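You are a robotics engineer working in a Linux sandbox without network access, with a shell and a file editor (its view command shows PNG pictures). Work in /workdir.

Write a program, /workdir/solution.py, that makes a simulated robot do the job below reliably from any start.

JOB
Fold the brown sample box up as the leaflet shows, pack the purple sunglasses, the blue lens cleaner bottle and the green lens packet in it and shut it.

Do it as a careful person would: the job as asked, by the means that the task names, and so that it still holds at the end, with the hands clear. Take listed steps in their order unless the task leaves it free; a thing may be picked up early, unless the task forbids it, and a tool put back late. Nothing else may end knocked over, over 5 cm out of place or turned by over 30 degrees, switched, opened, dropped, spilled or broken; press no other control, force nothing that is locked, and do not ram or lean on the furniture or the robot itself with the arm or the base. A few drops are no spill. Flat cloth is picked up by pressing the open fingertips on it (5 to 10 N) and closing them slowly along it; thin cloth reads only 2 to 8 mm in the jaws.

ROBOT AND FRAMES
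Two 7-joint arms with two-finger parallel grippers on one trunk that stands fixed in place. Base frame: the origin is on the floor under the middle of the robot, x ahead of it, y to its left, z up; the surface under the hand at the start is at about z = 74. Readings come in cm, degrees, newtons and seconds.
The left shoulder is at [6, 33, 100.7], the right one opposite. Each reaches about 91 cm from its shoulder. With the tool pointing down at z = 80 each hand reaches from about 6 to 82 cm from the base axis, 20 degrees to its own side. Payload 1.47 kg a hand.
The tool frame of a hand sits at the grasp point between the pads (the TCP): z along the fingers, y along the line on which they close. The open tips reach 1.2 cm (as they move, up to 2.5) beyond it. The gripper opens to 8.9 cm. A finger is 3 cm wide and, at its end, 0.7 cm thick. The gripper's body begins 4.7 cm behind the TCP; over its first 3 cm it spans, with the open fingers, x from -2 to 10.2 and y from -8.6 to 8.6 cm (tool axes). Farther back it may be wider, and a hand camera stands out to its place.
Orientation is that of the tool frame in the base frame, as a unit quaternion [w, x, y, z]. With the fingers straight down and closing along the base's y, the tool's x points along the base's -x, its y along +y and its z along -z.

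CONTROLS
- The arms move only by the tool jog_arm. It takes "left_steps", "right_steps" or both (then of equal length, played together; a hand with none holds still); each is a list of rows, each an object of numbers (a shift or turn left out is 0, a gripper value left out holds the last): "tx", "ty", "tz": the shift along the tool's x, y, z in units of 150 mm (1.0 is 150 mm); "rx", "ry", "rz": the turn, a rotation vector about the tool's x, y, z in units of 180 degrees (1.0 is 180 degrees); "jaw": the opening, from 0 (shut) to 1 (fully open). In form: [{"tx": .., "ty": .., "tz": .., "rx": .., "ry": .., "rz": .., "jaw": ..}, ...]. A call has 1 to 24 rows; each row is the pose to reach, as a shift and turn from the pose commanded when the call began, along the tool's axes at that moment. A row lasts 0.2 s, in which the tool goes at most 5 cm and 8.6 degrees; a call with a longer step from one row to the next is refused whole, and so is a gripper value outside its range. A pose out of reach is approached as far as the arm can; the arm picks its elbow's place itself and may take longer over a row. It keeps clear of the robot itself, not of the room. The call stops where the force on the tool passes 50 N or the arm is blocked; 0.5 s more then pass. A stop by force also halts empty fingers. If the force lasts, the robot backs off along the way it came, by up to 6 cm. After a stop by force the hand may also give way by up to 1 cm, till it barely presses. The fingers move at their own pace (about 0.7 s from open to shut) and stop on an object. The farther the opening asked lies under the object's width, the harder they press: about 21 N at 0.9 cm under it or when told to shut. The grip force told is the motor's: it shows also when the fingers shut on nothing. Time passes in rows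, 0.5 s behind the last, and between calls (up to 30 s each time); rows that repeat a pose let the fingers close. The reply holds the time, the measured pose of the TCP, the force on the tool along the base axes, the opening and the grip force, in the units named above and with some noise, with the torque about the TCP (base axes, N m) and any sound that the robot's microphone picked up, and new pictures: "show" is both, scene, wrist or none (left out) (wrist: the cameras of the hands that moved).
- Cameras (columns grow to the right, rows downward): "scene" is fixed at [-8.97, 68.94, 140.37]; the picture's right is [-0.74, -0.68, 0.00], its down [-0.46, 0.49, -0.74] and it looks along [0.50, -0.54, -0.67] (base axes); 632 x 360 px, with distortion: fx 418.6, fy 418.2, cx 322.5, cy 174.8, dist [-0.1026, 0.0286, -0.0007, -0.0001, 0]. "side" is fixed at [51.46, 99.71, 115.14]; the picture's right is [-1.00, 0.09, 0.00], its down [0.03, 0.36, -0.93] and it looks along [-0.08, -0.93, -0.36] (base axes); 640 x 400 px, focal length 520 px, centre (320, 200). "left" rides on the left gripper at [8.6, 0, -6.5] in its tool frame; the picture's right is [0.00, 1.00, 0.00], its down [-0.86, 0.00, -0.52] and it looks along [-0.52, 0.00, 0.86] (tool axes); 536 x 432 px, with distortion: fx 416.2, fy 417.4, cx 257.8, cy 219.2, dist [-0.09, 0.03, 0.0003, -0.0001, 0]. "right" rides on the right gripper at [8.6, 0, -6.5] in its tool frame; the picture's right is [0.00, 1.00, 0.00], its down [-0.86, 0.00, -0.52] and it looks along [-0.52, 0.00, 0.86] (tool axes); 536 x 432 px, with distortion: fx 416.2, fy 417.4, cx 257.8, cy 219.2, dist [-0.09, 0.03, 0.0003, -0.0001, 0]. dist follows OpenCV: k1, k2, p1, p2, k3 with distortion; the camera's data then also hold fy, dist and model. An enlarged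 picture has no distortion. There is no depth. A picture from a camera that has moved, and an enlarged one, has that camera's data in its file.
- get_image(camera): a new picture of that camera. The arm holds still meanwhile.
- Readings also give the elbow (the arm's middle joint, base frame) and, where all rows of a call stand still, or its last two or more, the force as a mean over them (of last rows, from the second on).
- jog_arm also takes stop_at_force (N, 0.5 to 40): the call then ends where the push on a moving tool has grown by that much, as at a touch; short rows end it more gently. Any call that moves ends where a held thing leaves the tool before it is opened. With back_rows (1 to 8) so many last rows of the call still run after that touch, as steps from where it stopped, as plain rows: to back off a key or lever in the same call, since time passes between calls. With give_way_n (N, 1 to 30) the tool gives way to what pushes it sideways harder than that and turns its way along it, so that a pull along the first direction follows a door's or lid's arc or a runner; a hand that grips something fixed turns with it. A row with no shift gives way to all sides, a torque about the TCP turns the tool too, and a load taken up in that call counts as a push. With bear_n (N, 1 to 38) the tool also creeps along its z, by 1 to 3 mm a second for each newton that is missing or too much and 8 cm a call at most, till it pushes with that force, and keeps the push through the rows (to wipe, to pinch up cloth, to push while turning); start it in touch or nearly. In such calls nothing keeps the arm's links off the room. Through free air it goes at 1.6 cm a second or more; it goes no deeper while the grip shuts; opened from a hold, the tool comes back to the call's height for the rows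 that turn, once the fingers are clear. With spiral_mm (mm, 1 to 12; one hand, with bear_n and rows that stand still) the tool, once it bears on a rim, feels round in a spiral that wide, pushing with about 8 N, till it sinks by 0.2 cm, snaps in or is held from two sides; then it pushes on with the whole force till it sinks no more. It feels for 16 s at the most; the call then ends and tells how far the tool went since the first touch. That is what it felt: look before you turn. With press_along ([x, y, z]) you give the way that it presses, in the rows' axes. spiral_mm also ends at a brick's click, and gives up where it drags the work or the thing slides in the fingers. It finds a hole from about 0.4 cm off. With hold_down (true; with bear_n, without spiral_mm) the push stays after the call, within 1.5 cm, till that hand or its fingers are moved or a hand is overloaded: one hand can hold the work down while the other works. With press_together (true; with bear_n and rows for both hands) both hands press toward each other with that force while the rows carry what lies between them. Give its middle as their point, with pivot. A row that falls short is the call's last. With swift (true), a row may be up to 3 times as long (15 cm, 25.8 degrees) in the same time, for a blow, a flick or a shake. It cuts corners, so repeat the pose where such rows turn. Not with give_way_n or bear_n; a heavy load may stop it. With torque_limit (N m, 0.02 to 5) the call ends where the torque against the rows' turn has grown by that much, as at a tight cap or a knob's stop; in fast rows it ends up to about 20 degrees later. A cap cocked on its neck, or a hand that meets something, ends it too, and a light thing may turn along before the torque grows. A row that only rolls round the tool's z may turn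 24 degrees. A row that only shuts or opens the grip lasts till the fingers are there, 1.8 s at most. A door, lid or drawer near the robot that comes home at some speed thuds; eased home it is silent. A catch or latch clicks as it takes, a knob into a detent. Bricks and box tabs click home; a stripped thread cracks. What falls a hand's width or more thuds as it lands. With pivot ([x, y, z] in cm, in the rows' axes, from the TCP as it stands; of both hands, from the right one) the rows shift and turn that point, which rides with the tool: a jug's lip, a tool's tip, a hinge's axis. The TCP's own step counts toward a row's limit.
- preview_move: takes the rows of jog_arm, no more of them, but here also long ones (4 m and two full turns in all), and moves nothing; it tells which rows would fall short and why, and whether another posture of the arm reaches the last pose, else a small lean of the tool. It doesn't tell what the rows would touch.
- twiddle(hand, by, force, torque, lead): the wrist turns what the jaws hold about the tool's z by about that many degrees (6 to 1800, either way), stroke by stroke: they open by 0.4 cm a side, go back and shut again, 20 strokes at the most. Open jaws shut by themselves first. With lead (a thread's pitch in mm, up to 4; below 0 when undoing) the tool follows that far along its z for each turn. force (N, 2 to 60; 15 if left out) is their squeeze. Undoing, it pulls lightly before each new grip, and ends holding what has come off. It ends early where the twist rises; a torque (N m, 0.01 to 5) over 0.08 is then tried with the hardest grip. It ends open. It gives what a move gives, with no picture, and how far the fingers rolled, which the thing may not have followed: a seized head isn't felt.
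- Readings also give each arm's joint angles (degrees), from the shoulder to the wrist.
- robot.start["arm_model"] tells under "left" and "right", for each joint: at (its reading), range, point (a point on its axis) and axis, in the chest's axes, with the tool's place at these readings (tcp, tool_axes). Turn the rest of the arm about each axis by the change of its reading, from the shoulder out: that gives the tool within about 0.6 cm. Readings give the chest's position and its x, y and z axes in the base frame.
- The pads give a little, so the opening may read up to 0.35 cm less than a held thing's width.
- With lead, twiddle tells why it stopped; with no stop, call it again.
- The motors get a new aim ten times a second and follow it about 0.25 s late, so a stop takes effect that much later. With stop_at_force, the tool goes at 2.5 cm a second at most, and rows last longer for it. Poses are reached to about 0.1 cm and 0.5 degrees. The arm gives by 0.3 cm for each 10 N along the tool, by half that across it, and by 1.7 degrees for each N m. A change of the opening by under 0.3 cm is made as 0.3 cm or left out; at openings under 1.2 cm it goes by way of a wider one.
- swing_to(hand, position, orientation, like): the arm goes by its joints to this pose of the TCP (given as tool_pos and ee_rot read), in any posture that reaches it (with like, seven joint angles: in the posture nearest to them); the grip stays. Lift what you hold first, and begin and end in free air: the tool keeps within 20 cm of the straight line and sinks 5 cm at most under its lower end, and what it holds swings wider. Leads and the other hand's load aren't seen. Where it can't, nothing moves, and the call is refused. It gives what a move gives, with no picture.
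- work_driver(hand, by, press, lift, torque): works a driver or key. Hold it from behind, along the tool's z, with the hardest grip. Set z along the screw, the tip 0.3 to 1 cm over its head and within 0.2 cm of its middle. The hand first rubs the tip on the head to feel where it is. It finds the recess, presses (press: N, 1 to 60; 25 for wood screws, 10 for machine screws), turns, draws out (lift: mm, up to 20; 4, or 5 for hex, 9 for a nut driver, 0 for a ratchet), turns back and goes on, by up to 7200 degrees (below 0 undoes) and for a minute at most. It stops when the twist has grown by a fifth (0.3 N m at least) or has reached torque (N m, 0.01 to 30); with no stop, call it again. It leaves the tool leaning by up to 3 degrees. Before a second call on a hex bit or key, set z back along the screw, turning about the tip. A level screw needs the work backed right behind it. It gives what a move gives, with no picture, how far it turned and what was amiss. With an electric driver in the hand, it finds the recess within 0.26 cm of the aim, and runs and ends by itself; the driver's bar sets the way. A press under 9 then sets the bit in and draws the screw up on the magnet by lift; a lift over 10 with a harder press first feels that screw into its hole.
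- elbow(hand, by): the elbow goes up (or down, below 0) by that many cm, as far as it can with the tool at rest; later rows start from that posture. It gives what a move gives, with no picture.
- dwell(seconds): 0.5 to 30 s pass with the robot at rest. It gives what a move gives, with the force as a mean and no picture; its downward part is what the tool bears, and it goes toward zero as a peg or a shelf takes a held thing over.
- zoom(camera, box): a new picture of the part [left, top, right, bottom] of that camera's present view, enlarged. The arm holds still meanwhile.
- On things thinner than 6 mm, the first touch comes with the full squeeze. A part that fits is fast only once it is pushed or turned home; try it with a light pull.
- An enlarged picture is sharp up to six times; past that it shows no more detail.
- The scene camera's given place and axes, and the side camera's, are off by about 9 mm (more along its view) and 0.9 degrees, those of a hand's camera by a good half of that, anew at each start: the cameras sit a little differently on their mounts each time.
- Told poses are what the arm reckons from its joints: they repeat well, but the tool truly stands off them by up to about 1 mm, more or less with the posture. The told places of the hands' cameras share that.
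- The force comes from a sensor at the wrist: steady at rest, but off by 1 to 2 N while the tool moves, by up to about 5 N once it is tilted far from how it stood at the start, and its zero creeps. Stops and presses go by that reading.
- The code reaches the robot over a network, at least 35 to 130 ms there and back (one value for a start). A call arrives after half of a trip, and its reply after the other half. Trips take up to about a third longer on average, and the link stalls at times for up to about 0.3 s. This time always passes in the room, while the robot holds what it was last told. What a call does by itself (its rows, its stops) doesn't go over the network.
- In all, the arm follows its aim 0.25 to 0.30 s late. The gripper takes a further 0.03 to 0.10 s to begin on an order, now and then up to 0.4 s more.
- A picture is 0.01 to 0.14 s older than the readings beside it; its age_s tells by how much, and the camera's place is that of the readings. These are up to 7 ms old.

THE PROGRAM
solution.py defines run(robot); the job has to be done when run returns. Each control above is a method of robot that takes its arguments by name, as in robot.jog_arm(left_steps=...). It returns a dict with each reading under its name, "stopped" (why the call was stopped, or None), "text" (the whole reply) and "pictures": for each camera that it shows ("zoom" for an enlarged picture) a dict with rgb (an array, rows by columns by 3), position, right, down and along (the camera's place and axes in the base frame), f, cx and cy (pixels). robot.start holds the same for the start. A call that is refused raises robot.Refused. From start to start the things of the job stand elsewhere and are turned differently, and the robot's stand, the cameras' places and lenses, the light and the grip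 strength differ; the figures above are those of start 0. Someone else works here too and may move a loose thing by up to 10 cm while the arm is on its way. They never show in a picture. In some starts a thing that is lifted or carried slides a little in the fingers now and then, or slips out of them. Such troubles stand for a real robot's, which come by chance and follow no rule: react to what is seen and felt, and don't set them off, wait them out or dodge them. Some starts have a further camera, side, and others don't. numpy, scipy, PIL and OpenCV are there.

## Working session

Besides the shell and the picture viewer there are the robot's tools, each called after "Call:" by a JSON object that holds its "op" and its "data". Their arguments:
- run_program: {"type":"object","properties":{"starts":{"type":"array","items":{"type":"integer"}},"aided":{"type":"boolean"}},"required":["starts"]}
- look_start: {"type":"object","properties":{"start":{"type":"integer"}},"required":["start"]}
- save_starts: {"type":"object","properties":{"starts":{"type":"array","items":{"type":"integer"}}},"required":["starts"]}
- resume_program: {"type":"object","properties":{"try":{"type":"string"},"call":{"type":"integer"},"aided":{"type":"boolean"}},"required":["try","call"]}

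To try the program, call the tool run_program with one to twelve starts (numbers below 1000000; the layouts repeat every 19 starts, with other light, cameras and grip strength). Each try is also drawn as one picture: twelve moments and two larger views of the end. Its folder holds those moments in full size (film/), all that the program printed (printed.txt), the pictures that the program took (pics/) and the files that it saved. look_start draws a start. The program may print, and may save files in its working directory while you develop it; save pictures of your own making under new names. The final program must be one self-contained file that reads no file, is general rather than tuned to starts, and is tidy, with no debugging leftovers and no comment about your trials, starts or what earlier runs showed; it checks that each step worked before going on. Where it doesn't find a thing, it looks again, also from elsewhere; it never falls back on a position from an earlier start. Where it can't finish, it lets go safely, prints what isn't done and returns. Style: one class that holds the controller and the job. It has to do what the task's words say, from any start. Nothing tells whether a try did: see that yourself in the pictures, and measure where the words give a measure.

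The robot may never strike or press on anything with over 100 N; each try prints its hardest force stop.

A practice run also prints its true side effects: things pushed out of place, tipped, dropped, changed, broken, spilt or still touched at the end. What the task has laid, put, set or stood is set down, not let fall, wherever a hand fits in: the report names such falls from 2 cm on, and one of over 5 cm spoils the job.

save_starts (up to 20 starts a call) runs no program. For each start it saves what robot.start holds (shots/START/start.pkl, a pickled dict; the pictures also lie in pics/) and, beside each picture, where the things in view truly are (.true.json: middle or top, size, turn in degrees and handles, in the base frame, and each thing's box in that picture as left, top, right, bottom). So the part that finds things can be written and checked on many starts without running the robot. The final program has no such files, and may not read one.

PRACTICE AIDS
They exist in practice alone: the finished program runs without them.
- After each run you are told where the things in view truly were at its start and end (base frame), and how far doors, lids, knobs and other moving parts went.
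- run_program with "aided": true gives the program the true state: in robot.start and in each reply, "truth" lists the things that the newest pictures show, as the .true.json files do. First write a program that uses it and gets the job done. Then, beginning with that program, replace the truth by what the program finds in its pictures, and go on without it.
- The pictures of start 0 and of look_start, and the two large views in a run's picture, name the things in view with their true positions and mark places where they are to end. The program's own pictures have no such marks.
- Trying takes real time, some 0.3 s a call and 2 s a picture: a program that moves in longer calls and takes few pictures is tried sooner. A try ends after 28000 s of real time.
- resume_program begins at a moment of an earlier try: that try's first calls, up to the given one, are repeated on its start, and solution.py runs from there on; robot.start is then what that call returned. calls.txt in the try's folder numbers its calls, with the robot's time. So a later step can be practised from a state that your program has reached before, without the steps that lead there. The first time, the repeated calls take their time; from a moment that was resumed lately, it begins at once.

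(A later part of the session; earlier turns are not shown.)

Call:
{"op": "run_program", "data": {"starts": [34,35,36,37,38,40,42,44,47,48], "aided": true}}

```text
start 34: the program ran to its end; ended at 711 s after 370 calls; force stops 0; side effects: none; picture: runs/058_start34/film.png
truly, at the start (base frame, cm): brown sample box middle [51.9, 15.2, 74.1], turned -76.0 degrees; purple sunglasses middle [59.2, -17.8, 76.3], turned -118.0 degrees; brown sample box inside top [52.0, 15.3, 74.3], turned -76.0 degrees; blue lens cleaner bottle middle [53.9, -9.8, 75.6], turned -114.0 degrees; green lens packet middle [49.9, -17.3, 75.4], turned -123.0 degrees; brown sample box left front ear middle [39.5, 23.9, 74.1], turned to -0.0 degrees (shut 90.0, open 0.0); goods tray middle [54.8, -15.4, 74.5], turned -118.0 degrees; brown sample box front wall middle [42.5, 12.9, 74.1], turned to -0.0 degrees (shut 90.0, open 0.0); brown sample box wall top middle [40.0, 12.3, 74.1], turned to -0.0 degrees (shut 90.0, open 0.0); brown sample box left side middle [49.1, 26.3, 74.1], turned to 0.0 degrees (shut 90.0, open 0.0); brown sample box inner wall middle [37.5, 11.7, 74.1], turned to 0.0 degrees (shut 90.0, open 0.0); purple sunglasses inner arm middle [60.2, -17.9, 75.2], turned to -0.0 degrees (shut 0.0, open 86.0); purple sunglasses outer arm middle [59.9, -18.5, 74.8], turned to 0.6 degrees (shut 0.0, open 86.0); brown sample box right front ear middle [45.0, 1.8, 74.1], turned to -0.0 degrees (shut 90.0, open 0.0); brown sample box left back ear middle [58.5, 28.6, 74.1], turned to 0.0 degrees (shut 90.0, open 0.0); brown sample box right side middle [54.6, 4.1, 74.1], turned to 0.0 degrees (shut 90.0, open 0.0)
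truly, at the end (base frame, cm): brown sample box middle [38.8, 12.3, 74.1], turned -90.0 degrees; purple sunglasses middle [36.1, 12.5, 76.1], turned -89.0 degrees; brown sample box inside top [39.0, 12.3, 74.3], turned -90.0 degrees; blue lens cleaner bottle middle [43.4, 15.0, 75.4], turned -180.0 degrees; green lens packet middle [42.3, 7.7, 75.2], turned -89.0 degrees; brown sample box right lid wing middle [39.2, 3.7, 76.9], turned to 93.7 degrees (shut 90.0, open 0.0); brown sample box left lid wing middle [39.2, 20.9, 76.9], turned to 93.6 degrees (shut 90.0, open 0.0); brown sample box right side middle [38.8, 3.1, 76.4], turned to 89.8 degrees (shut 90.0, open 0.0); brown sample box left side middle [38.8, 21.5, 76.4], turned to 89.2 degrees (shut 90.0, open 0.0); brown sample box right back ear middle [45.7, 5.7, 76.4], turned to 93.3 degrees (shut 90.0, open 0.0); brown sample box left back ear middle [45.7, 18.9, 76.4], turned to 93.3 degrees (shut 90.0, open 0.0); brown sample box lid middle [39.5, 12.3, 78.6], turned to 92.7 degrees (shut 90.0, open 0.0); brown sample box right front ear middle [31.7, 6.0, 76.4], turned to 89.6 degrees (shut 90.0, open 0.0); brown sample box left front ear middle [31.7, 18.6, 76.4], turned to 89.6 degrees (shut 90.0, open 0.0); brown sample box wall top middle [31.7, 12.3, 78.7], turned to 88.3 degrees (shut 90.0, open 0.0); brown sample box back wall middle [46.3, 12.3, 76.4], turned to 87.7 degrees (shut 90.0, open 0.0)
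truly, parts that move: brown sample box left front ear turns from 90 (shut) to 0 (open) degrees: -0 at the start, -43.2 to 143.6 on the way, 89.6 at the end; brown sample box front wall turns from 90 (shut) to 0 (open) degrees: -0 at the start, -0 to 90.8 on the way, 89.3 at the end; brown sample box wall top turns from 90 (shut) to 0 (open) degrees: -0 at the start, -0.1 to 98.2 on the way, 88.3 at the end; brown sample box left side turns from 90 (shut) to 0 (open) degrees: 0 at the start, 0 to 150.3 on the way, 89.2 at the end; brown sample box inner wall turns from 90 (shut) to 0 (open) degrees: 0 at the start, -0.6 to 109.1 on the way, 90.8 at the end; purple sunglasses inner arm turns from 0 (shut) to 86 (open) degrees: -0 at the start, -0 to 0.1 on the way, -0 at the end; purple sunglasses outer arm turns from 0 (shut) to 86 (open) degrees: 0.6 at the start, 0.4 to 1 on the way, 0.7 at the end; brown sample box right front ear turns from 90 (shut) to 0 (open) degrees: -0 at the start, -48.6 to 142.8 on the way, 89.6 at the end
DONE

start 35: the program ran to its end; ended at 723 s after 370 calls; force stops 0; side effects: none; picture: runs/058_start35/film.png
truly, at the start (base frame, cm): brown sample box middle [38.4, 17.4, 74.1], turned -69.0 degrees; purple sunglasses middle [40.3, -10.9, 76.3], turned -65.0 degrees; brown sample box inside top [38.6, 17.5, 74.3], turned -69.0 degrees; blue lens cleaner bottle middle [30.8, -10.2, 75.6], turned -62.0 degrees; green lens packet middle [34.3, -18.0, 75.4], turned -71.0 degrees; purple sunglasses inner arm middle [41.1, -10.2, 75.2], turned to -0.0 degrees (shut 0.0, open 86.0); purple sunglasses outer arm middle [41.3, -10.8, 74.8], turned to 0.6 degrees (shut 0.0, open 86.0); goods tray middle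 [35.8, -12.9, 74.5], turned -66.0 degrees; brown sample box right front ear middle [33.3, 3.2, 74.1], turned to -0.0 degrees (shut 90.0, open 0.0); brown sample box right side middle [42.6, 6.8, 74.1], turned to 0.0 degrees (shut 90.0, open 0.0); brown sample box left side middle [34.3, 28.1, 74.1], turned to 0.0 degrees (shut 90.0, open 0.0); brown sample box left back ear middle [43.2, 31.5, 74.1], turned to 0.0 degrees (shut 90.0, open 0.0); brown sample box back wall middle [47.4, 20.9, 74.1], turned to -0.0 degrees (shut 90.0, open 0.0); brown sample box right back ear middle [51.5, 10.3, 74.1], turned to 0.0 degrees (shut 90.0, open 0.0); brown sample box front wall middle [29.4, 13.9, 74.1], turned to -0.0 degrees (shut 90.0, open 0.0); brown sample box left front ear middle [25.0, 24.4, 74.1], turned to -0.0 degrees (shut 90.0, open 0.0)
truly, at the end (base frame, cm): brown sample box middle [37.7, 14.6, 74.1], turned -90.0 degrees; purple sunglasses middle [34.9, 14.6, 76.1], turned -90.0 degrees; brown sample box inside top [37.8, 14.6, 74.3], turned -90.0 degrees; blue lens cleaner bottle middle [42.1, 17.2, 75.4], turned 180.0 degrees; green lens packet middle [41.0, 9.9, 75.2], turned -90.0 degrees; brown sample box right lid wing middle [38.1, 5.9, 76.8], turned to 93.2 degrees (shut 90.0, open 0.0); brown sample box left lid wing middle [38.1, 23.1, 76.8], turned to 94.1 degrees (shut 90.0, open 0.0); brown sample box right side middle [37.7, 5.4, 76.4], turned to 90.1 degrees (shut 90.0, open 0.0); brown sample box left side middle [37.6, 23.7, 76.4], turned to 90.3 degrees (shut 90.0, open 0.0); brown sample box right back ear middle [44.7, 8.0, 76.4], turned to 90.2 degrees (shut 90.0, open 0.0); brown sample box left back ear middle [44.7, 21.2,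 76.4], turned to 90.2 degrees (shut 90.0, open 0.0); brown sample box lid middle [38.4, 14.6, 78.5], turned to 94.2 degrees (shut 90.0, open 0.0); brown sample box right front ear middle [30.6, 8.2, 76.4], turned to 89.6 degrees (shut 90.0, open 0.0); brown sample box left front ear middle [30.5, 20.8, 76.4], turned to 89.6 degrees (shut 90.0, open 0.0); brown sample box wall top middle [30.5, 14.5, 78.6], turned to 91.4 degrees (shut 90.0, open 0.0); brown sample box back wall middle [45.2, 14.6, 76.4], turned to 87.4 degrees (shut 90.0, open 0.0)
truly, parts that move: purple sunglasses inner arm turns from 0 (shut) to 86 (open) degrees: -0 at the start, -0 to 0.1 on the way, -0 at the end; purple sunglasses outer arm turns from 0 (shut) to 86 (open) degrees: 0.6 at the start, 0.3 to 1 on the way, 0.7 at the end; brown sample box right front ear turns from 90 (shut) to 0 (open) degrees: -0 at the start, -50.1 to 143.8 on the way, 89.6 at the end; brown sample box right side turns from 90 (shut) to 0 (open) degrees: 0 at the start, 0 to 152.1 on the way, 90.1 at the end; brown sample box left side turns from 90 (shut) to 0 (open) degrees: 0 at the start, 0 to 153.8 on the way, 90.3 at the end; brown sample box left back ear turns from 90 (shut) to 0 (open) degrees: 0 at the start, -55.8 to 161.2 on the way, 90.2 at the end; brown sample box back wall turns from 90 (shut) to 0 (open) degrees: -0 at the start, -1.4 to 90.7 on the way, 87.4 at the end; brown sample box right back ear turns from 90 (shut) to 0 (open) degrees: 0 at the start, -50 to 160.4 on the way, 90.2 at the end
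DONE

start 36: the program ran to its end; ended at 715 s after 370 calls; force stops 0; side effects: none; picture: runs/058_start36/film.png
truly, at the start (base frame, cm): brown sample box middle [39.2, 11.7, 74.1], turned -99.0 degrees; purple sunglasses middle [53.2, -22.5, 76.3], turned -145.0 degrees; brown sample box inside top [39.4, 11.6, 74.3], turned -99.0 degrees; blue lens cleaner bottle middle [52.1, -13.0, 75.6], turned -141.0 degrees; green lens packet middle [45.2, -17.8, 75.4], turned -150.0 degrees; brown sample box left side middle [40.9, 23.0, 74.1], turned to 0.0 degrees (shut 90.0, open 0.0); brown sample box left back ear middle [50.4, 21.5, 74.1], turned to 0.0 degrees (shut 90.0, open 0.0); brown sample box back wall middle [48.8, 10.2, 74.1], turned to -0.0 degrees (shut 90.0, open 0.0); brown sample box left front ear middle [31.1, 24.4, 74.1], turned to -0.0 degrees (shut 90.0, open 0.0); brown sample box front wall middle [29.6, 13.1, 74.1], turned to -0.0 degrees (shut 90.0, open 0.0); goods tray middle [50.4, -18.4, 74.5], turned -145.0 degrees; brown sample box wall top middle [27.1, 13.5, 74.1], turned to -0.0 degrees (shut 90.0, open 0.0); brown sample box left lid wing middle [59.6, 19.1, 74.1], turned to 0.0 degrees (shut 90.0, open 0.0); brown sample box lid middle [57.8, 8.9, 74.1], turned to 0.0 degrees (shut 90.0, open 0.0); purple sunglasses inner arm middle [54.1, -23.1, 75.2], turned to -0.0 degrees (shut 0.0, open 86.0); brown sample box right side middle [37.5, 0.4, 74.1], turned to 0.0 degrees (shut 90.0, open 0.0)
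truly, at the end (base frame, cm): brown sample box middle [37.8, 12.0, 74.1], turned -90.0 degrees; purple sunglasses middle [35.2, 12.3, 76.1], turned 87.0 degrees; brown sample box inside top [37.9, 12.0, 74.3], turned -90.0 degrees; blue lens cleaner bottle middle [42.1, 14.6, 75.4], turned 180.0 degrees; green lens packet middle [40.9, 7.4, 75.2], turned -90.0 degrees; brown sample box right lid wing middle [38.1, 3.4, 77.0], turned to 93.3 degrees (shut 90.0, open 0.0); brown sample box left lid wing middle [38.2, 20.6, 77.0], turned to 94.1 degrees (shut 90.0, open 0.0); brown sample box right side middle [37.7, 2.9, 76.4], turned to 90.1 degrees (shut 90.0, open 0.0); brown sample box left side middle [37.8, 21.2, 76.4], turned to 90.2 degrees (shut 90.0, open 0.0); brown sample box right back ear middle [44.8, 5.4, 76.4], turned to 89.4 degrees (shut 90.0, open 0.0); brown sample box left back ear middle [44.9, 18.6, 76.4], turned to 89.4 degrees (shut 90.0, open 0.0); brown sample box lid middle [38.5, 12.0, 78.7], turned to 92.6 degrees (shut 90.0, open 0.0); brown sample box right front ear middle [30.6, 5.8, 76.4], turned to 89.6 degrees (shut 90.0, open 0.0); brown sample box left front ear middle [30.7, 18.4, 76.4], turned to 89.6 degrees (shut 90.0, open 0.0); brown sample box wall top middle [30.6, 12.1, 78.6], turned to 92.0 degrees (shut 90.0, open 0.0); brown sample box back wall middle [45.3, 12.0, 76.4], turned to 87.2 degrees (shut 90.0, open 0.0)
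truly, parts that move: brown sample box left side turns from 90 (shut) to 0 (open) degrees: 0 at the start, 0 to 152.5 on the way, 90.2 at the end; brown sample box left back ear turns from 90 (shut) to 0 (open) degrees: 0 at the start, -51.5 to 157 on the way, 89.4 at the end; brown sample box back wall turns from 90 (shut) to 0 (open) degrees: -0 at the start, -1.4 to 90.7 on the way, 87.2 at the end; brown sample box left front ear turns from 90 (shut) to 0 (open) degrees: -0 at the start, -51.5 to 140.9 on the way, 89.6 at the end; brown sample box front wall turns from 90 (shut) to 0 (open) degrees: -0 at the start, -0 to 90.9 on the way, 89.4 at the end; brown sample box wall top turns from 90 (shut) to 0 (open) degrees: -0 at the start, -0 to 98.2 on the way, 92 at the end; brown sample box left lid wing turns from 90 (shut) to 0 (open) degrees: 0 at the start, 0 to 172 on the way, 94.1 at the end; brown sample box lid turns from 90 (shut) to 0 (open) degrees: 0 at the start, -0.5 to 92.6 on the way, 92.6 at the end
DONE

start 37: the program ran to its end; ended at 819 s after 426 calls; force stops 0; side effects: none; picture: runs/058_start37/film.png
truly, at the start (base frame, cm): brown sample box middle [51.7, 7.4, 74.1], turned -17.0 degrees; purple sunglasses middle [50.9, -22.2, 76.3], turned -53.0 degrees; brown sample box inside top [51.7, 7.5, 74.3], turned -17.0 degrees; blue lens cleaner bottle middle [41.4, -23.5, 75.6], turned -50.0 degrees; green lens packet middle [46.4, -30.4, 75.4], turned -59.0 degrees; goods tray middle [46.9, -25.1, 74.5], turned -54.0 degrees; purple sunglasses inner arm middle [51.5, -21.3, 75.2], turned to -0.0 degrees (shut 0.0, open 86.0); purple sunglasses outer arm middle [51.9, -21.9, 74.8], turned to 0.6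 degrees (shut 0.0, open 86.0); brown sample box left front ear middle [37.8, 1.3, 74.1], turned to -0.0 degrees (shut 90.0, open 0.0); brown sample box left side middle [40.8, 10.8, 74.1], turned to 0.0 degrees (shut 90.0, open 0.0); brown sample box front wall middle [48.8, -1.9, 74.1], turned to -0.0 degrees (shut 90.0, open 0.0); brown sample box wall top middle [48.0, -4.3, 74.1], turned to -0.0 degrees (shut 90.0, open 0.0); brown sample box inner wall middle [47.2, -6.8, 74.1], turned to 0.0 degrees (shut 90.0, open 0.0); brown sample box left back ear middle [43.7, 19.9, 74.1], turned to 0.0 degrees (shut 90.0, open 0.0); brown sample box back wall middle [54.6, 16.6, 74.1], turned to -0.0 degrees (shut 90.0, open 0.0); brown sample box right front ear middle [59.6, -5.5, 74.1], turned to -0.0 degrees (shut 90.0, open 0.0)
truly, at the end (base frame, cm): brown sample box middle [37.7, 11.9, 74.1], turned -91.0 degrees; purple sunglasses middle [34.9, 12.1, 76.1], turned -89.0 degrees; brown sample box inside top [37.9, 11.9, 74.3], turned -91.0 degrees; blue lens cleaner bottle middle [42.3, 14.4, 75.4], turned 179.0 degrees; green lens packet middle [40.8, 7.1, 75.2], turned -92.0 degrees; brown sample box left lid wing middle [38.2, 20.4, 76.8], turned to 96.7 degrees (shut 90.0, open 0.0); brown sample box right lid wing middle [38.0, 3.3, 76.8], turned to 92.8 degrees (shut 90.0, open 0.0); brown sample box left side middle [37.8, 21.1, 76.4], turned to 89.3 degrees (shut 90.0, open 0.0); brown sample box right side middle [37.6, 2.8, 76.4], turned to 89.7 degrees (shut 90.0, open 0.0); brown sample box left back ear middle [44.8, 18.5, 76.4], turned to 89.5 degrees (shut 90.0, open 0.0); brown sample box right back ear middle [44.7, 5.2, 76.4], turned to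 90.0 degrees (shut 90.0, open 0.0); brown sample box lid middle [38.4, 11.9, 78.5], turned to 93.7 degrees (shut 90.0, open 0.0); brown sample box left front ear middle [30.7, 18.3, 76.4], turned to 89.6 degrees (shut 90.0, open 0.0); brown sample box right front ear middle [30.5, 5.7, 76.4], turned to 89.6 degrees (shut 90.0, open 0.0); brown sample box wall top middle [30.6, 12.0, 78.7], turned to 85.8 degrees (shut 90.0, open 0.0); brown sample box back wall middle [45.2, 11.9, 76.4], turned to 87.3 degrees (shut 90.0, open 0.0)
truly, parts that move: purple sunglasses inner arm turns from 0 (shut) to 86 (open) degrees: -0 at the start, -0 to 0.1 on the way, -0 at the end; purple sunglasses outer arm turns from 0 (shut) to 86 (open) degrees: 0.6 at the start, 0.5 to 1 on the way, 0.7 at the end; brown sample box left front ear turns from 90 (shut) to 0 (open) degrees: -0 at the start, -41.1 to 140.9 on the way, 89.6 at the end; brown sample box left side turns from 90 (shut) to 0 (open) degrees: 0 at the start, 0 to 149.8 on the way, 89.3 at the end; brown sample box front wall turns from 90 (shut) to 0 (open) degrees: -0 at the start, -0 to 91.1 on the way, 89.4 at the end; brown sample box wall top turns from 90 (shut) to 0 (open) degrees: -0 at the start, -0 to 98.3 on the way, 85.8 at the end; brown sample box inner wall turns from 90 (shut) to 0 (open) degrees: 0 at the start, -0.2 to 109.6 on the way, 93.3 at the end; brown sample box left back ear turns from 90 (shut) to 0 (open) degrees: 0 at the start, -41 to 158.6 on the way, 89.5 at the end
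fold_side is broken off: the finger slid over the edge of the left side
DONE

start 38: the program ran to its end; ended at 813 s after 431 calls; force stops 0; side effects: none; picture: runs/058_start38/film.png
truly, at the start (base frame, cm): brown sample box middle [40.6, 20.2, 74.1], turned 11.0 degrees; purple sunglasses middle [34.0, -14.5, 76.3], turned 34.0 degrees; brown sample box inside top [40.5, 20.3, 74.3], turned 11.0 degrees; blue lens cleaner bottle middle [34.9, -24.1, 75.6], turned 38.0 degrees; green lens packet middle [42.0, -19.4, 75.4], turned 29.0 degrees; brown sample box right side middle [51.8, 22.3, 74.1], turned to 0.0 degrees (shut 90.0, open 0.0); brown sample box right front ear middle [53.7, 12.6, 74.1], turned to -0.0 degrees (shut 90.0, open 0.0); brown sample box front wall middle [42.4, 10.7, 74.1], turned to -0.0 degrees (shut 90.0, open 0.0); brown sample box wall top middle [42.9, 8.1, 74.1], turned to -0.0 degrees (shut 90.0, open 0.0); brown sample box inner wall middle [43.4, 5.6, 74.1], turned to 0.0 degrees (shut 90.0, open 0.0); brown sample box right back ear middle [49.9, 31.8, 74.1], turned to 0.0 degrees (shut 90.0, open 0.0); brown sample box back wall middle [38.7, 29.7, 74.1], turned to -0.0 degrees (shut 90.0, open 0.0); brown sample box left side middle [29.4, 18.0, 74.1], turned to 0.0 degrees (shut 90.0, open 0.0); brown sample box left front ear middle [31.3, 8.2, 74.1], turned to -0.0 degrees (shut 90.0, open 0.0); goods tray middle [36.7, -18.7, 74.5], turned 34.0 degrees; purple sunglasses inner arm middle [33.1, -13.9, 75.2], turned to -0.0 degrees (shut 0.0, open 86.0)
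truly, at the end (base frame, cm): brown sample box middle [37.3, 11.9, 74.1], turned -91.0 degrees; brown sample box inside top [37.5, 11.9, 74.3], turned -91.0 degrees; brown sample box right lid wing middle [37.6, 3.3, 76.8], turned to 92.3 degrees (shut 90.0, open 0.0); brown sample box left lid wing middle [37.8, 20.5, 76.8], turned to 95.9 degrees (shut 90.0, open 0.0); brown sample box right side middle [37.2, 2.8, 76.4], turned to 90.2 degrees (shut 90.0, open 0.0); brown sample box left side middle [37.4, 21.1, 76.4], turned to 90.4 degrees (shut 90.0, open 0.0); brown sample box right back ear middle [44.3, 5.3, 76.4], turned to 90.5 degrees (shut 90.0, open 0.0); brown sample box left back ear middle [44.4, 18.4, 76.4], turned to 90.3 degrees (shut 90.0, open 0.0); brown sample box lid middle [38.0, 11.9, 78.5], turned to 93.5 degrees (shut 90.0, open 0.0); brown sample box left front ear middle [30.3, 18.3, 76.4], turned to 89.6 degrees (shut 90.0, open 0.0); brown sample box right front ear middle [30.1, 5.7, 76.4], turned to 89.6 degrees (shut 90.0, open 0.0); brown sample box wall top middle [30.2, 12.0, 78.6], turned to 91.8 degrees (shut 90.0, open 0.0); brown sample box back wall middle [44.8, 11.9, 76.4], turned to 87.3 degrees (shut 90.0, open 0.0); brown sample box lid flap middle [31.0, 12.0, 76.6], turned to 86.0 degrees (shut 90.0, open 0.0); brown sample box inner wall middle [30.6, 12.0, 76.4], turned to 87.3 degrees (shut 90.0, open 0.0); brown sample box front wall middle [29.8, 12.0, 76.4], turned to 89.4 degrees (shut 90.0, open 0.0)
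truly, parts that move: brown sample box right side turns from 90 (shut) to 0 (open) degrees: 0 at the start, 0 to 152.3 on the way, 90.2 at the end; brown sample box right front ear turns from 90 (shut) to 0 (open) degrees: -0 at the start, -50.7 to 143.6 on the way, 89.6 at the end; brown sample box front wall turns from 90 (shut) to 0 (open) degrees: -0 at the start, -0 to 91.1 on the way, 89.4 at the end; brown sample box wall top turns from 90 (shut) to 0 (open) degrees: -0 at the start, -0 to 98.3 on the way, 91.8 at the end; brown sample box inner wall turns from 90 (shut) to 0 (open) degrees: 0 at the start, 0 to 109.3 on the way, 87.3 at the end; brown sample box right back ear turns from 90 (shut) to 0 (open) degrees: 0 at the start, -50.7 to 159.5 on the way, 90.5 at the end; brown sample box back wall turns from 90 (shut) to 0 (open) degrees: -0 at the start, -1.4 to 90.7 on the way, 87.3 at the end; brown sample box left side turns from 90 (shut) to 0 (open) degrees: 0 at the start, 0 to 153.9 on the way, 90.4 at the end
transfer is broken off: a finger came down on something
DONE

start 40: the program ran to its end; ended at 732 s after 373 calls; force stops 0; side effects: none; picture: runs/058_start40/film.png
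truly, at the start (base frame, cm): brown sample box middle [40.7, 22.7, 74.1], turned -87.0 degrees; purple sunglasses middle [40.6, -3.6, 76.3], turned 30.0 degrees; brown sample box inside top [40.8, 22.7, 74.3], turned -87.0 degrees; blue lens cleaner bottle middle [40.8, -13.1, 75.6], turned 33.0 degrees; green lens packet middle [48.2, -9.0, 75.4], turned 24.0 degrees; brown sample box back wall middle [50.3, 23.1, 74.1], turned to -0.0 degrees (shut 90.0, open 0.0); goods tray middle [43.0, -7.9, 74.5], turned 29.0 degrees; brown sample box left side middle [40.1, 34.1, 74.1], turned to 0.0 degrees (shut 90.0, open 0.0); brown sample box left back ear middle [49.7, 34.5, 74.1], turned to 0.0 degrees (shut 90.0, open 0.0); purple sunglasses inner arm middle [39.8, -2.8, 75.2], turned to -0.0 degrees (shut 0.0, open 86.0); brown sample box right side middle [41.2, 11.3, 74.1], turned to 0.0 degrees (shut 90.0, open 0.0); purple sunglasses outer arm middle [40.3, -2.6, 74.8], turned to 0.6 degrees (shut 0.0, open 86.0); brown sample box right back ear middle [50.8, 11.7, 74.1], turned to 0.0 degrees (shut 90.0, open 0.0); brown sample box front wall middle [31.0, 22.3, 74.1], turned to -0.0 degrees (shut 90.0, open 0.0); brown sample box lid middle [59.5, 23.5, 74.1], turned to 0.0 degrees (shut 90.0, open 0.0); brown sample box wall top middle [28.4, 22.1, 74.1], turned to -0.0 degrees (shut 90.0, open 0.0)
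truly, at the end (base frame, cm): brown sample box middle [37.8, 19.6, 74.1], turned -90.0 degrees; purple sunglasses middle [35.1, 19.8, 76.1], turned -90.0 degrees; brown sample box inside top [37.9, 19.6, 74.3], turned -90.0 degrees; blue lens cleaner bottle middle [42.1, 22.4, 75.4], turned -179.0 degrees; green lens packet middle [41.0, 14.8, 75.2], turned 90.0 degrees; brown sample box right lid wing middle [38.3, 11.0, 76.8], turned to 93.7 degrees (shut 90.0, open 0.0); brown sample box left lid wing middle [38.2, 28.2, 76.8], turned to 93.9 degrees (shut 90.0, open 0.0); brown sample box right side middle [37.8, 10.4, 76.4], turned to 90.0 degrees (shut 90.0, open 0.0); brown sample box left side middle [37.7, 28.7, 76.4], turned to 90.0 degrees (shut 90.0, open 0.0); brown sample box right back ear middle [44.8, 13.0, 76.4], turned to 90.4 degrees (shut 90.0, open 0.0); brown sample box left back ear middle [44.8, 26.2, 76.4], turned to 90.3 degrees (shut 90.0, open 0.0); brown sample box lid middle [38.5, 19.6, 78.5], turned to 93.6 degrees (shut 90.0, open 0.0); brown sample box right front ear middle [30.7, 13.2, 76.4], turned to 89.6 degrees (shut 90.0, open 0.0); brown sample box left front ear middle [30.6, 25.8, 76.4], turned to 89.6 degrees (shut 90.0, open 0.0); brown sample box wall top middle [30.7, 19.5, 78.6], turned to 91.9 degrees (shut 90.0, open 0.0); brown sample box back wall middle [45.3, 19.6, 76.4], turned to 87.3 degrees (shut 90.0, open 0.0)
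truly, parts that move: brown sample box back wall turns from 90 (shut) to 0 (open) degrees: -0 at the start, -1.4 to 90.7 on the way, 87.3 at the end; brown sample box left side turns from 90 (shut) to 0 (open) degrees: 0 at the start, 0 to 153.3 on the way, 90 at the end; brown sample box left back ear turns from 90 (shut) to 0 (open) degrees: 0 at the start, -54.3 to 156.6 on the way, 90.3 at the end; purple sunglasses inner arm turns from 0 (shut) to 86 (open) degrees: -0 at the start, -0 to 0.1 on the way, -0 at the end; brown sample box right side turns from 90 (shut) to 0 (open) degrees: 0 at the start, 0 to 153.9 on the way, 90 at the end; purple sunglasses outer arm turns from 0 (shut) to 86 (open) degrees: 0.6 at the start, 0.4 to 1.1 on the way, 0.7 at the end; brown sample box right back ear turns from 90 (shut) to 0 (open) degrees: 0 at the start, -56.4 to 160.7 on the way, 90.4 at the end; brown sample box front wall turns from 90 (shut) to 0 (open) degrees: -0 at the start, -0 to 90.9 on the way, 89.4 at the end
DONE

start 42: the program ran to its end; ended at 704 s after 370 calls; force stops 0; side effects: none; picture: runs/058_start42/film.png
truly, at the start (base frame, cm): brown sample box middle [37.3, 5.4, 74.1], turned -91.0 degrees; purple sunglasses middle [44.3, -25.7, 76.3], turned 115.0 degrees; brown sample box inside top [37.5, 5.4, 74.3], turned -91.0 degrees; blue lens cleaner bottle middle [53.8, -26.3, 75.6], turned 118.0 degrees; green lens packet middle [50.3, -18.5, 75.4], turned 109.0 degrees; brown sample box back wall middle [47.0, 5.3, 74.1], turned to -0.0 degrees (shut 90.0, open 0.0); brown sample box left back ear middle [47.1, 16.7, 74.1], turned to 0.0 degrees (shut 90.0, open 0.0); brown sample box left side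 middle [37.5, 16.9, 74.1], turned to 0.0 degrees (shut 90.0, open 0.0); brown sample box lid middle [56.1, 5.2, 74.1], turned to 0.0 degrees (shut 90.0, open 0.0); brown sample box left lid wing middle [56.6, 15.6, 74.1], turned to 0.0 degrees (shut 90.0, open 0.0); purple sunglasses inner arm middle [43.5, -26.4, 75.2], turned to -0.0 degrees (shut 0.0, open 86.0); purple sunglasses outer arm middle [43.3, -25.8, 74.8], turned to 0.6 degrees (shut 0.0, open 86.0); brown sample box right back ear middle [46.8, -6.1, 74.1], turned to 0.0 degrees (shut 90.0, open 0.0); goods tray middle [48.8, -23.6, 74.5], turned 114.0 degrees; brown sample box right side middle [37.1, -6.0, 74.1], turned to 0.0 degrees (shut 90.0, open 0.0); brown sample box front wall middle [27.6, 5.6, 74.1], turned to -0.0 degrees (shut 90.0, open 0.0)
truly, at the end (base frame, cm): brown sample box middle [37.8, 11.9, 74.1], turned -90.0 degrees; purple sunglasses middle [35.3, 12.1, 76.1], turned 89.0 degrees; brown sample box inside top [38.0, 11.9, 74.3], turned -90.0 degrees; blue lens cleaner bottle middle [42.3, 15.0, 75.4], turned 180.0 degrees; green lens packet middle [41.2, 7.2, 75.2], turned 89.0 degrees; brown sample box right lid wing middle [38.2, 3.3, 76.8], turned to 92.4 degrees (shut 90.0, open 0.0); brown sample box left lid wing middle [38.3, 20.4, 76.8], turned to 95.0 degrees (shut 90.0, open 0.0); brown sample box right side middle [37.8, 2.8, 76.4], turned to 90.4 degrees (shut 90.0, open 0.0); brown sample box left side middle [37.9, 21.0, 76.4], turned to 90.3 degrees (shut 90.0, open 0.0); brown sample box right back ear middle [44.9, 5.3, 76.4], turned to 89.5 degrees (shut 90.0, open 0.0); brown sample box left back ear middle [45.0, 18.4, 76.4], turned to 89.4 degrees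 (shut 90.0, open 0.0); brown sample box lid middle [38.5, 11.9, 78.5], turned to 93.6 degrees (shut 90.0, open 0.0); brown sample box right front ear middle [30.7, 5.7, 76.4], turned to 89.6 degrees (shut 90.0, open 0.0); brown sample box left front ear middle [30.8, 18.2, 76.4], turned to 89.6 degrees (shut 90.0, open 0.0); brown sample box wall top middle [30.7, 11.9, 78.6], turned to 92.0 degrees (shut 90.0, open 0.0); brown sample box back wall middle [45.4, 11.8, 76.4], turned to 87.3 degrees (shut 90.0, open 0.0)
truly, parts that move: brown sample box back wall turns from 90 (shut) to 0 (open) degrees: -0 at the start, -1.4 to 90.7 on the way, 87.3 at the end; brown sample box left back ear turns from 90 (shut) to 0 (open) degrees: 0 at the start, -53.7 to 158.8 on the way, 89.4 at the end; brown sample box left side turns from 90 (shut) to 0 (open) degrees: 0 at the start, 0 to 153.2 on the way, 90.3 at the end; brown sample box lid turns from 90 (shut) to 0 (open) degrees: 0 at the start, -0.5 to 93.6 on the way, 93.6 at the end; brown sample box left lid wing turns from 90 (shut) to 0 (open) degrees: 0 at the start, 0 to 172 on the way, 95 at the end; purple sunglasses inner arm turns from 0 (shut) to 86 (open) degrees: -0 at the start, -0 to 0.1 on the way, -0 at the end; purple sunglasses outer arm turns from 0 (shut) to 86 (open) degrees: 0.6 at the start, 0.1 to 1 on the way, 0.7 at the end; brown sample box right back ear turns from 90 (shut) to 0 (open) degrees: 0 at the start, -54.3 to 158.8 on the way, 89.5 at the end
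DONE

start 44: the program ran to its end; ended at 777 s after 408 calls; force stops 0; side effects: none; picture: runs/058_start44/film.png
truly, at the start (base frame, cm): brown sample box middle [39.5, 20.3, 74.1], turned -36.0 degrees; purple sunglasses middle [49.9, -20.3, 76.3], turned 156.0 degrees; brown sample box inside top [39.6, 20.5, 74.3], turned -36.0 degrees; blue lens cleaner bottle middle [57.4, -14.4, 75.6], turned 160.0 degrees; green lens packet middle [49.7, -10.9, 75.4], turned 151.0 degrees; purple sunglasses inner arm middle [49.7, -21.3, 75.2], turned to -0.0 degrees (shut 0.0, open 86.0); purple sunglasses outer arm middle [49.2, -21.0, 74.8], turned to 0.6 degrees (shut 0.0, open 86.0); goods tray middle [51.9, -15.8, 74.5], turned 156.0 degrees; brown sample box back wall middle [45.3, 28.1, 74.1], turned to -0.0 degrees (shut 90.0, open 0.0); brown sample box right side middle [48.7, 13.5, 74.1], turned to 0.0 degrees (shut 90.0, open 0.0); brown sample box right back ear middle [54.4, 21.3, 74.1], turned to 0.0 degrees (shut 90.0, open 0.0); brown sample box front wall middle [33.8, 12.5, 74.1], turned to -0.0 degrees (shut 90.0, open 0.0); brown sample box lid middle [50.7, 35.5, 74.1], turned to 0.0 degrees (shut 90.0, open 0.0); brown sample box right front ear middle [42.8, 5.6, 74.1], turned to -0.0 degrees (shut 90.0, open 0.0); brown sample box right lid wing middle [59.3, 29.5, 74.1], turned to 0.0 degrees (shut 90.0, open 0.0); brown sample box left side middle [30.3, 27.1, 74.1], turned to 0.0 degrees (shut 90.0, open 0.0)
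truly, at the end (base frame, cm): brown sample box middle [37.6, 12.1, 74.1], turned -90.0 degrees; purple sunglasses middle [34.9, 12.5, 76.1], turned 90.0 degrees; brown sample box inside top [37.7, 12.1, 74.3], turned -90.0 degrees; blue lens cleaner bottle middle [42.1, 14.7, 75.4], turned -180.0 degrees; green lens packet middle [40.7, 7.3, 75.2], turned -91.0 degrees; brown sample box right lid wing middle [38.0, 3.5, 76.9], turned to 93.8 degrees (shut 90.0, open 0.0); brown sample box left lid wing middle [38.0, 20.6, 76.9], turned to 94.2 degrees (shut 90.0, open 0.0); brown sample box right side middle [37.5, 2.9, 76.4], turned to 90.1 degrees (shut 90.0, open 0.0); brown sample box left side middle [37.6, 21.2, 76.4], turned to 90.1 degrees (shut 90.0, open 0.0); brown sample box right back ear middle [44.6, 5.4, 76.4], turned to 90.7 degrees (shut 90.0, open 0.0); brown sample box left back ear middle [44.6, 18.6, 76.4], turned to 90.6 degrees (shut 90.0, open 0.0); brown sample box lid middle [38.3, 12.1, 78.6], turned to 93.3 degrees (shut 90.0, open 0.0); brown sample box right front ear middle [30.5, 5.8, 76.4], turned to 89.6 degrees (shut 90.0, open 0.0); brown sample box left front ear middle [30.5, 18.4, 76.4], turned to 89.6 degrees (shut 90.0, open 0.0); brown sample box wall top middle [30.5, 12.1, 78.6], turned to 91.6 degrees (shut 90.0, open 0.0); brown sample box back wall middle [45.1, 12.0, 76.4], turned to 87.3 degrees (shut 90.0, open 0.0)
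truly, parts that move: purple sunglasses inner arm turns from 0 (shut) to 86 (open) degrees: -0 at the start, -0 to 0.1 on the way, -0 at the end; purple sunglasses outer arm turns from 0 (shut) to 86 (open) degrees: 0.6 at the start, 0.1 to 1 on the way, 0.7 at the end; brown sample box back wall turns from 90 (shut) to 0 (open) degrees: -0 at the start, -1.4 to 90.7 on the way, 87.3 at the end; brown sample box right side turns from 90 (shut) to 0 (open) degrees: 0 at the start, 0 to 151.7 on the way, 90.1 at the end; brown sample box right back ear turns from 90 (shut) to 0 (open) degrees: 0 at the start, -48.4 to 158.6 on the way, 90.7 at the end; brown sample box front wall turns from 90 (shut) to 0 (open) degrees: -0 at the start, -0 to 91.5 on the way, 89.3 at the end; brown sample box lid turns from 90 (shut) to 0 (open) degrees: 0 at the start, -0.5 to 93.3 on the way, 93.3 at the end; brown sample box right front ear turns from 90 (shut) to 0 (open) degrees: -0 at the start, -48.4 to 142 on the way, 89.6 at the end
transfer is broken off: the grip missed
DONE

start 47: the program ran to its end; ended at 789 s after 395 calls; force stops 0; side effects: none; picture: runs/058_start47/film.png
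truly, at the start (base frame, cm): brown sample box middle [47.9, 21.2, 74.1], turned 1.0 degrees; purple sunglasses middle [53.9, -16.8, 76.3], turned 54.0 degrees; brown sample box inside top [47.9, 21.4, 74.3], turned 1.0 degrees; blue lens cleaner bottle middle [58.0, -25.5, 75.6], turned 58.0 degrees; green lens packet middle [63.0, -18.6, 75.4], turned 49.0 degrees; brown sample box front wall middle [48.1, 11.5, 74.1], turned to -0.0 degrees (shut 90.0, open 0.0); brown sample box left side middle [36.5, 21.0, 74.1], turned to 0.0 degrees (shut 90.0, open 0.0); brown sample box left front ear middle [36.7, 11.0, 74.1], turned to -0.0 degrees (shut 90.0, open 0.0); brown sample box wall top middle [48.2, 8.9, 74.1], turned to -0.0 degrees (shut 90.0, open 0.0); brown sample box inner wall middle [48.2, 6.4, 74.1], turned to 0.0 degrees (shut 90.0, open 0.0); purple sunglasses inner arm middle [52.9, -16.5, 75.2], turned to -0.0 degrees (shut 0.0, open 86.0); purple sunglasses outer arm middle [53.3, -16.0, 74.8], turned to 0.6 degrees (shut 0.0, open 86.0); brown sample box back wall middle [47.8, 30.9, 74.1], turned to -0.0 degrees (shut 90.0, open 0.0); brown sample box left back ear middle [36.4, 30.6, 74.1], turned to 0.0 degrees (shut 90.0, open 0.0); brown sample box right side middle [59.4, 21.4, 74.1], turned to 0.0 degrees (shut 90.0, open 0.0); brown sample box right front ear middle [59.5, 11.5, 74.1], turned to -0.0 degrees (shut 90.0, open 0.0)
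truly, at the end (base frame, cm): brown sample box middle [38.8, 12.0, 74.1], turned -90.0 degrees; purple sunglasses middle [36.3, 12.4, 76.1], turned 89.0 degrees; brown sample box inside top [39.0, 12.0, 74.3], turned -90.0 degrees; blue lens cleaner bottle middle [43.3, 15.1, 75.4], turned 180.0 degrees; green lens packet middle [42.2, 7.4, 75.2], turned 89.0 degrees; brown sample box left lid wing middle [39.3, 20.6, 76.8], turned to 93.5 degrees (shut 90.0, open 0.0); brown sample box right lid wing middle [39.2, 3.4, 76.8], turned to 92.5 degrees (shut 90.0, open 0.0); brown sample box left side middle [38.8, 21.1, 76.4], turned to 90.5 degrees (shut 90.0, open 0.0); brown sample box right side middle [38.8, 2.9, 76.4], turned to 90.4 degrees (shut 90.0, open 0.0); brown sample box left back ear middle [45.9, 18.6, 76.4], turned to 89.4 degrees (shut 90.0, open 0.0); brown sample box right back ear middle [45.9, 5.4, 76.4], turned to 89.4 degrees (shut 90.0, open 0.0); brown sample box lid middle [39.5, 12.0, 78.5], turned to 94.0 degrees (shut 90.0, open 0.0); brown sample box right front ear middle [31.7, 5.7, 76.4], turned to 89.6 degrees (shut 90.0, open 0.0); brown sample box left front ear middle [31.7, 18.3, 76.4], turned to 89.6 degrees (shut 90.0, open 0.0); brown sample box wall top middle [31.7, 12.0, 78.7], turned to 86.8 degrees (shut 90.0, open 0.0); brown sample box back wall middle [46.3, 12.0, 76.4], turned to 87.3 degrees (shut 90.0, open 0.0)
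truly, parts that move: brown sample box front wall turns from 90 (shut) to 0 (open) degrees: -0 at the start, -0 to 90.8 on the way, 89.4 at the end; brown sample box left side turns from 90 (shut) to 0 (open) degrees: 0 at the start, 0 to 152.7 on the way, 90.5 at the end; brown sample box left front ear turns from 90 (shut) to 0 (open) degrees: -0 at the start, -52.2 to 143.5 on the way, 89.6 at the end; brown sample box wall top turns from 90 (shut) to 0 (open) degrees: -0 at the start, -0 to 97.5 on the way, 86.8 at the end; brown sample box inner wall turns from 90 (shut) to 0 (open) degrees: 0 at the start, 0 to 109.3 on the way, 92.3 at the end; purple sunglasses inner arm turns from 0 (shut) to 86 (open) degrees: -0 at the start, -0 to 0.1 on the way, -0 at the end; purple sunglasses outer arm turns from 0 (shut) to 86 (open) degrees: 0.6 at the start, 0.1 to 1 on the way, 0.7 at the end; brown sample box back wall turns from 90 (shut) to 0 (open) degrees: -0 at the start, -1.4 to 90.7 on the way, 87.3 at the end
DONE

start 48: the program ran to its end; ended at 756 s after 398 calls; force stops 0; side effects: none; picture: runs/058_start48/film.png
truly, at the start (base frame, cm): brown sample box middle [48.6, 23.8, 74.1], turned -117.0 degrees; purple sunglasses middle [49.3, -4.8, 76.3], turned 43.0 degrees; brown sample box inside top [48.8, 23.7, 74.3], turned -117.0 degrees; blue lens cleaner bottle middle [51.6, -14.1, 75.6], turned 46.0 degrees; green lens packet middle [57.9, -8.4, 75.4], turned 37.0 degrees; brown sample box left side middle [53.8, 33.9, 74.1], turned to 0.0 degrees (shut 90.0, open 0.0); brown sample box left back ear middle [62.4, 29.6, 74.1], turned to 0.0 degrees (shut 90.0, open 0.0); brown sample box left front ear middle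 [44.9, 38.4, 74.1], turned to -0.0 degrees (shut 90.0, open 0.0); brown sample box back wall middle [57.3, 19.4, 74.1], turned to -0.0 degrees (shut 90.0, open 0.0); brown sample box front wall middle [40.0, 28.1, 74.1], turned to -0.0 degrees (shut 90.0, open 0.0); brown sample box wall top middle [37.7, 29.3, 74.1], turned to -0.0 degrees (shut 90.0, open 0.0); brown sample box inner wall middle [35.4, 30.5, 74.1], turned to 0.0 degrees (shut 90.0, open 0.0); brown sample box left lid wing middle [70.4, 24.4, 74.1], turned to 0.0 degrees (shut 90.0, open 0.0); brown sample box right side middle [43.5, 13.6, 74.1], turned to 0.0 degrees (shut 90.0, open 0.0); purple sunglasses inner arm middle [48.4, -4.2, 75.2], turned to -0.0 degrees (shut 0.0, open 86.0); brown sample box lid middle [65.4, 15.2, 74.1], turned to 0.0 degrees (shut 90.0, open 0.0)
truly, at the end (base frame, cm): brown sample box middle [37.9, 19.6, 74.1], turned -90.0 degrees; purple sunglasses middle [35.1, 19.6, 76.1], turned -88.0 degrees; brown sample box inside top [38.1, 19.6, 74.3], turned -90.0 degrees; blue lens cleaner bottle middle [42.5, 22.3, 75.4], turned 180.0 degrees; green lens packet middle [41.3, 14.9, 75.2], turned 90.0 degrees; brown sample box right lid wing middle [38.4, 11.0, 76.8], turned to 93.6 degrees (shut 90.0, open 0.0); brown sample box left lid wing middle [38.5, 28.1, 76.8], turned to 95.2 degrees (shut 90.0, open 0.0); brown sample box right side middle [37.9, 10.4, 76.4], turned to 89.7 degrees (shut 90.0, open 0.0); brown sample box left side middle [38.0, 28.7, 76.4], turned to 90.1 degrees (shut 90.0, open 0.0); brown sample box right back ear middle [44.9, 12.9, 76.4], turned to 90.7 degrees (shut 90.0, open 0.0); brown sample box left back ear middle [45.0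, 26.1, 76.4], turned to 90.7 degrees (shut 90.0, open 0.0); brown sample box lid middle [38.6, 19.6, 78.5], turned to 94.0 degrees (shut 90.0, open 0.0); brown sample box left front ear middle [30.9, 25.9, 76.4], turned to 89.6 degrees (shut 90.0, open 0.0); brown sample box right front ear middle [30.8, 13.3, 76.4], turned to 89.6 degrees (shut 90.0, open 0.0); brown sample box wall top middle [30.8, 19.6, 78.6], turned to 91.9 degrees (shut 90.0, open 0.0); brown sample box back wall middle [45.5, 19.5, 76.4], turned to 87.4 degrees (shut 90.0, open 0.0)
truly, parts that move: brown sample box left side turns from 90 (shut) to 0 (open) degrees: 0 at the start, 0 to 151.9 on the way, 90.1 at the end; brown sample box left back ear turns from 90 (shut) to 0 (open) degrees: 0 at the start, -49.1 to 158.5 on the way, 90.7 at the end; brown sample box left front ear turns from 90 (shut) to 0 (open) degrees: -0 at the start, -49.2 to 143.3 on the way, 89.6 at the end; brown sample box back wall turns from 90 (shut) to 0 (open) degrees: -0 at the start, -1.4 to 90.7 on the way, 87.4 at the end; brown sample box front wall turns from 90 (shut) to 0 (open) degrees: -0 at the start, -0 to 91 on the way, 89.4 at the end; brown sample box wall top turns from 90 (shut) to 0 (open) degrees: -0 at the start, -0 to 97 on the way, 91.9 at the end; brown sample box inner wall turns from 90 (shut) to 0 (open) degrees: 0 at the start, -0.5 to 109.4 on the way, 87.2 at the end; brown sample box left lid wing turns from 90 (shut) to 0 (open) degrees: 0 at the start, 0 to 172 on the way, 95.2 at the end
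DONE
```

```bash
cd /workdir
python3 tools/sum.py '058*' | cut -c1-190; grep -h " held " runs/058_*/log.txt | awk '{$1="";$2="";print}' | sed 's/L\[.*//' | tr '\n' ';' | cut -c1-1500
```

```text
== 058_start34 26 106 171 264 342 370 drags 1 pinches 2 grips 3 tucks 1
== 058_start35 26 105 170 263 342 370 drags 1 pinches 2 grips 3 tucks 1
== 058_start36 26 105 170 263 342 370 drags 1 pinches 2 grips 3 tucks 1
   !! 127 right hand out of reach, row 6 (row 6: the arm would meet the robot's body; short by 0.3 cm and 0.0 degrees)
== 058_start37 54 155 220 313 398 426 drags 3 pinches 2 grips 3 tucks 1
66 t123 TROUBLE fold_side the finger slid over the edge of the left side L[ 0 -1  0] R[ 6 -6 28] e(0.03,-0.02,-0.1)
   !! 68 stopped in row 4 (right hand): the held thing left the tool
== 058_start38 54 134 199 292 403 431 drags 3 pinches 2 grips 4 tucks 1
364 t712 TROUBLE transfer a finger came down on something L[0 0 0] R[0 0 0] e(-0.07,-0.03,0.0)
== 058_start40 26 105 170 263 345 373 drags 1 pinches 2 grips 3 tucks 1
   !! 127 right hand out of reach, row 6 (row 6: the arm would meet the robot's body; short by 0.4 cm and 0.0 degrees)
  fit#74 1.00 e(-0.04,-0.05,0.5) back=87/87 lid=91/94 flap=87/86 lbe=81/90 rbe=97/90
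== 058_start42 26 105 170 263 342 370 drags 1 pinches 2 grips 3 tucks 1
== 058_start44 40 119 184 277 380 408 drags 2 pinches 2 grips 4 tucks 1
340 t667 TROUBLE transfer the grip missed L[0 0 0] R[0 0 0] e(-0.01,0.12,0.3)
== 058_start47 54 133 195 288 367 395 drags 3 pinches 1 grips 3 tucks 1
  fit#81 1.00 e(0.01,0.04,-0.2) back=86/87 lid=93/94 flap=87/86 lbe=98/89 rbe=81/89
== 058_start48 40 119 181 274 370 398 drags 2 pinches 1 grips 4 tucks 1
  held [ 0.3 -0.6 0. ] [0.6 0. ] ;  held [0. 0. 0.] [0.7 0.1] ;  held [-0.1 0. 0. ] [0.8 0.2] ;  held [ 0.3 -0.1 0. ] [0.6 0. ] ;  held [-0.1 0. 0. ] [0.8 0.1] ;  held [0.3 0.1 0. ] [0.7 0.2] ;  held None [0.5 0.1] ;  held [-0.1 0. 0. ] [0.8 0.1] ;  held [ 0.1 -0.1 0. ] [0.9 0.1] ;  stopped in row 4 (right hand): the held thing left the tool; the commanded pose is now the measured one;  held [0.3 0. 0. ] [0.6 0.1] ;  held [-0.1 0. 0. ] [0.8 0.1] ;  held [0. 0.1 0. ] [0.9 0.3] ;  held [0. 0. 0.] [0.6 0.1] ;  held [ 0.1 -0.2 0. ] [0.8 0.1] ;  held [-0.1 0.5 0. ] [0.7 0.1] ;  held [-0.1 0.1 0. ] [0.8 0.2] ;  held None [0.5 0.1] ;  held [-0.1 0. 0. ] [0.9 0.1] ;  held [-0.1 -0.2 0. ] [0.9 0.2] ;  held [-0.3 -0.3 0. ] [0.6 0. ] ;  held [-0.1 0.1 0. ] [0.8 0.1] ;  held [0. 0. 0.] [0.8 0.2] ;  held [ 0. -0.3 0. ] [0.6 0.1] ;  held [0. 0. 0.] [0.8 0.1] ;  held [-0.2 0. 0. ] [0.9 0.1] ;  held [-0.1 0. 0. ] [0.6 0.1] ;  held [0. 0.1 0. ] [0.8 0.1] ;  held [0. 0.1 0. ] [0.8 0.2] ;  held [-0.3 0.5 0. ] [0.6 0.1] ;  held [0. 0.1 0. ] [0.9 0.1] ;  held [0.2 0.4 0. ] [0.7 0.1] ;  held [0.1 0.1 0. ] [0.9 0.2] ;
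```

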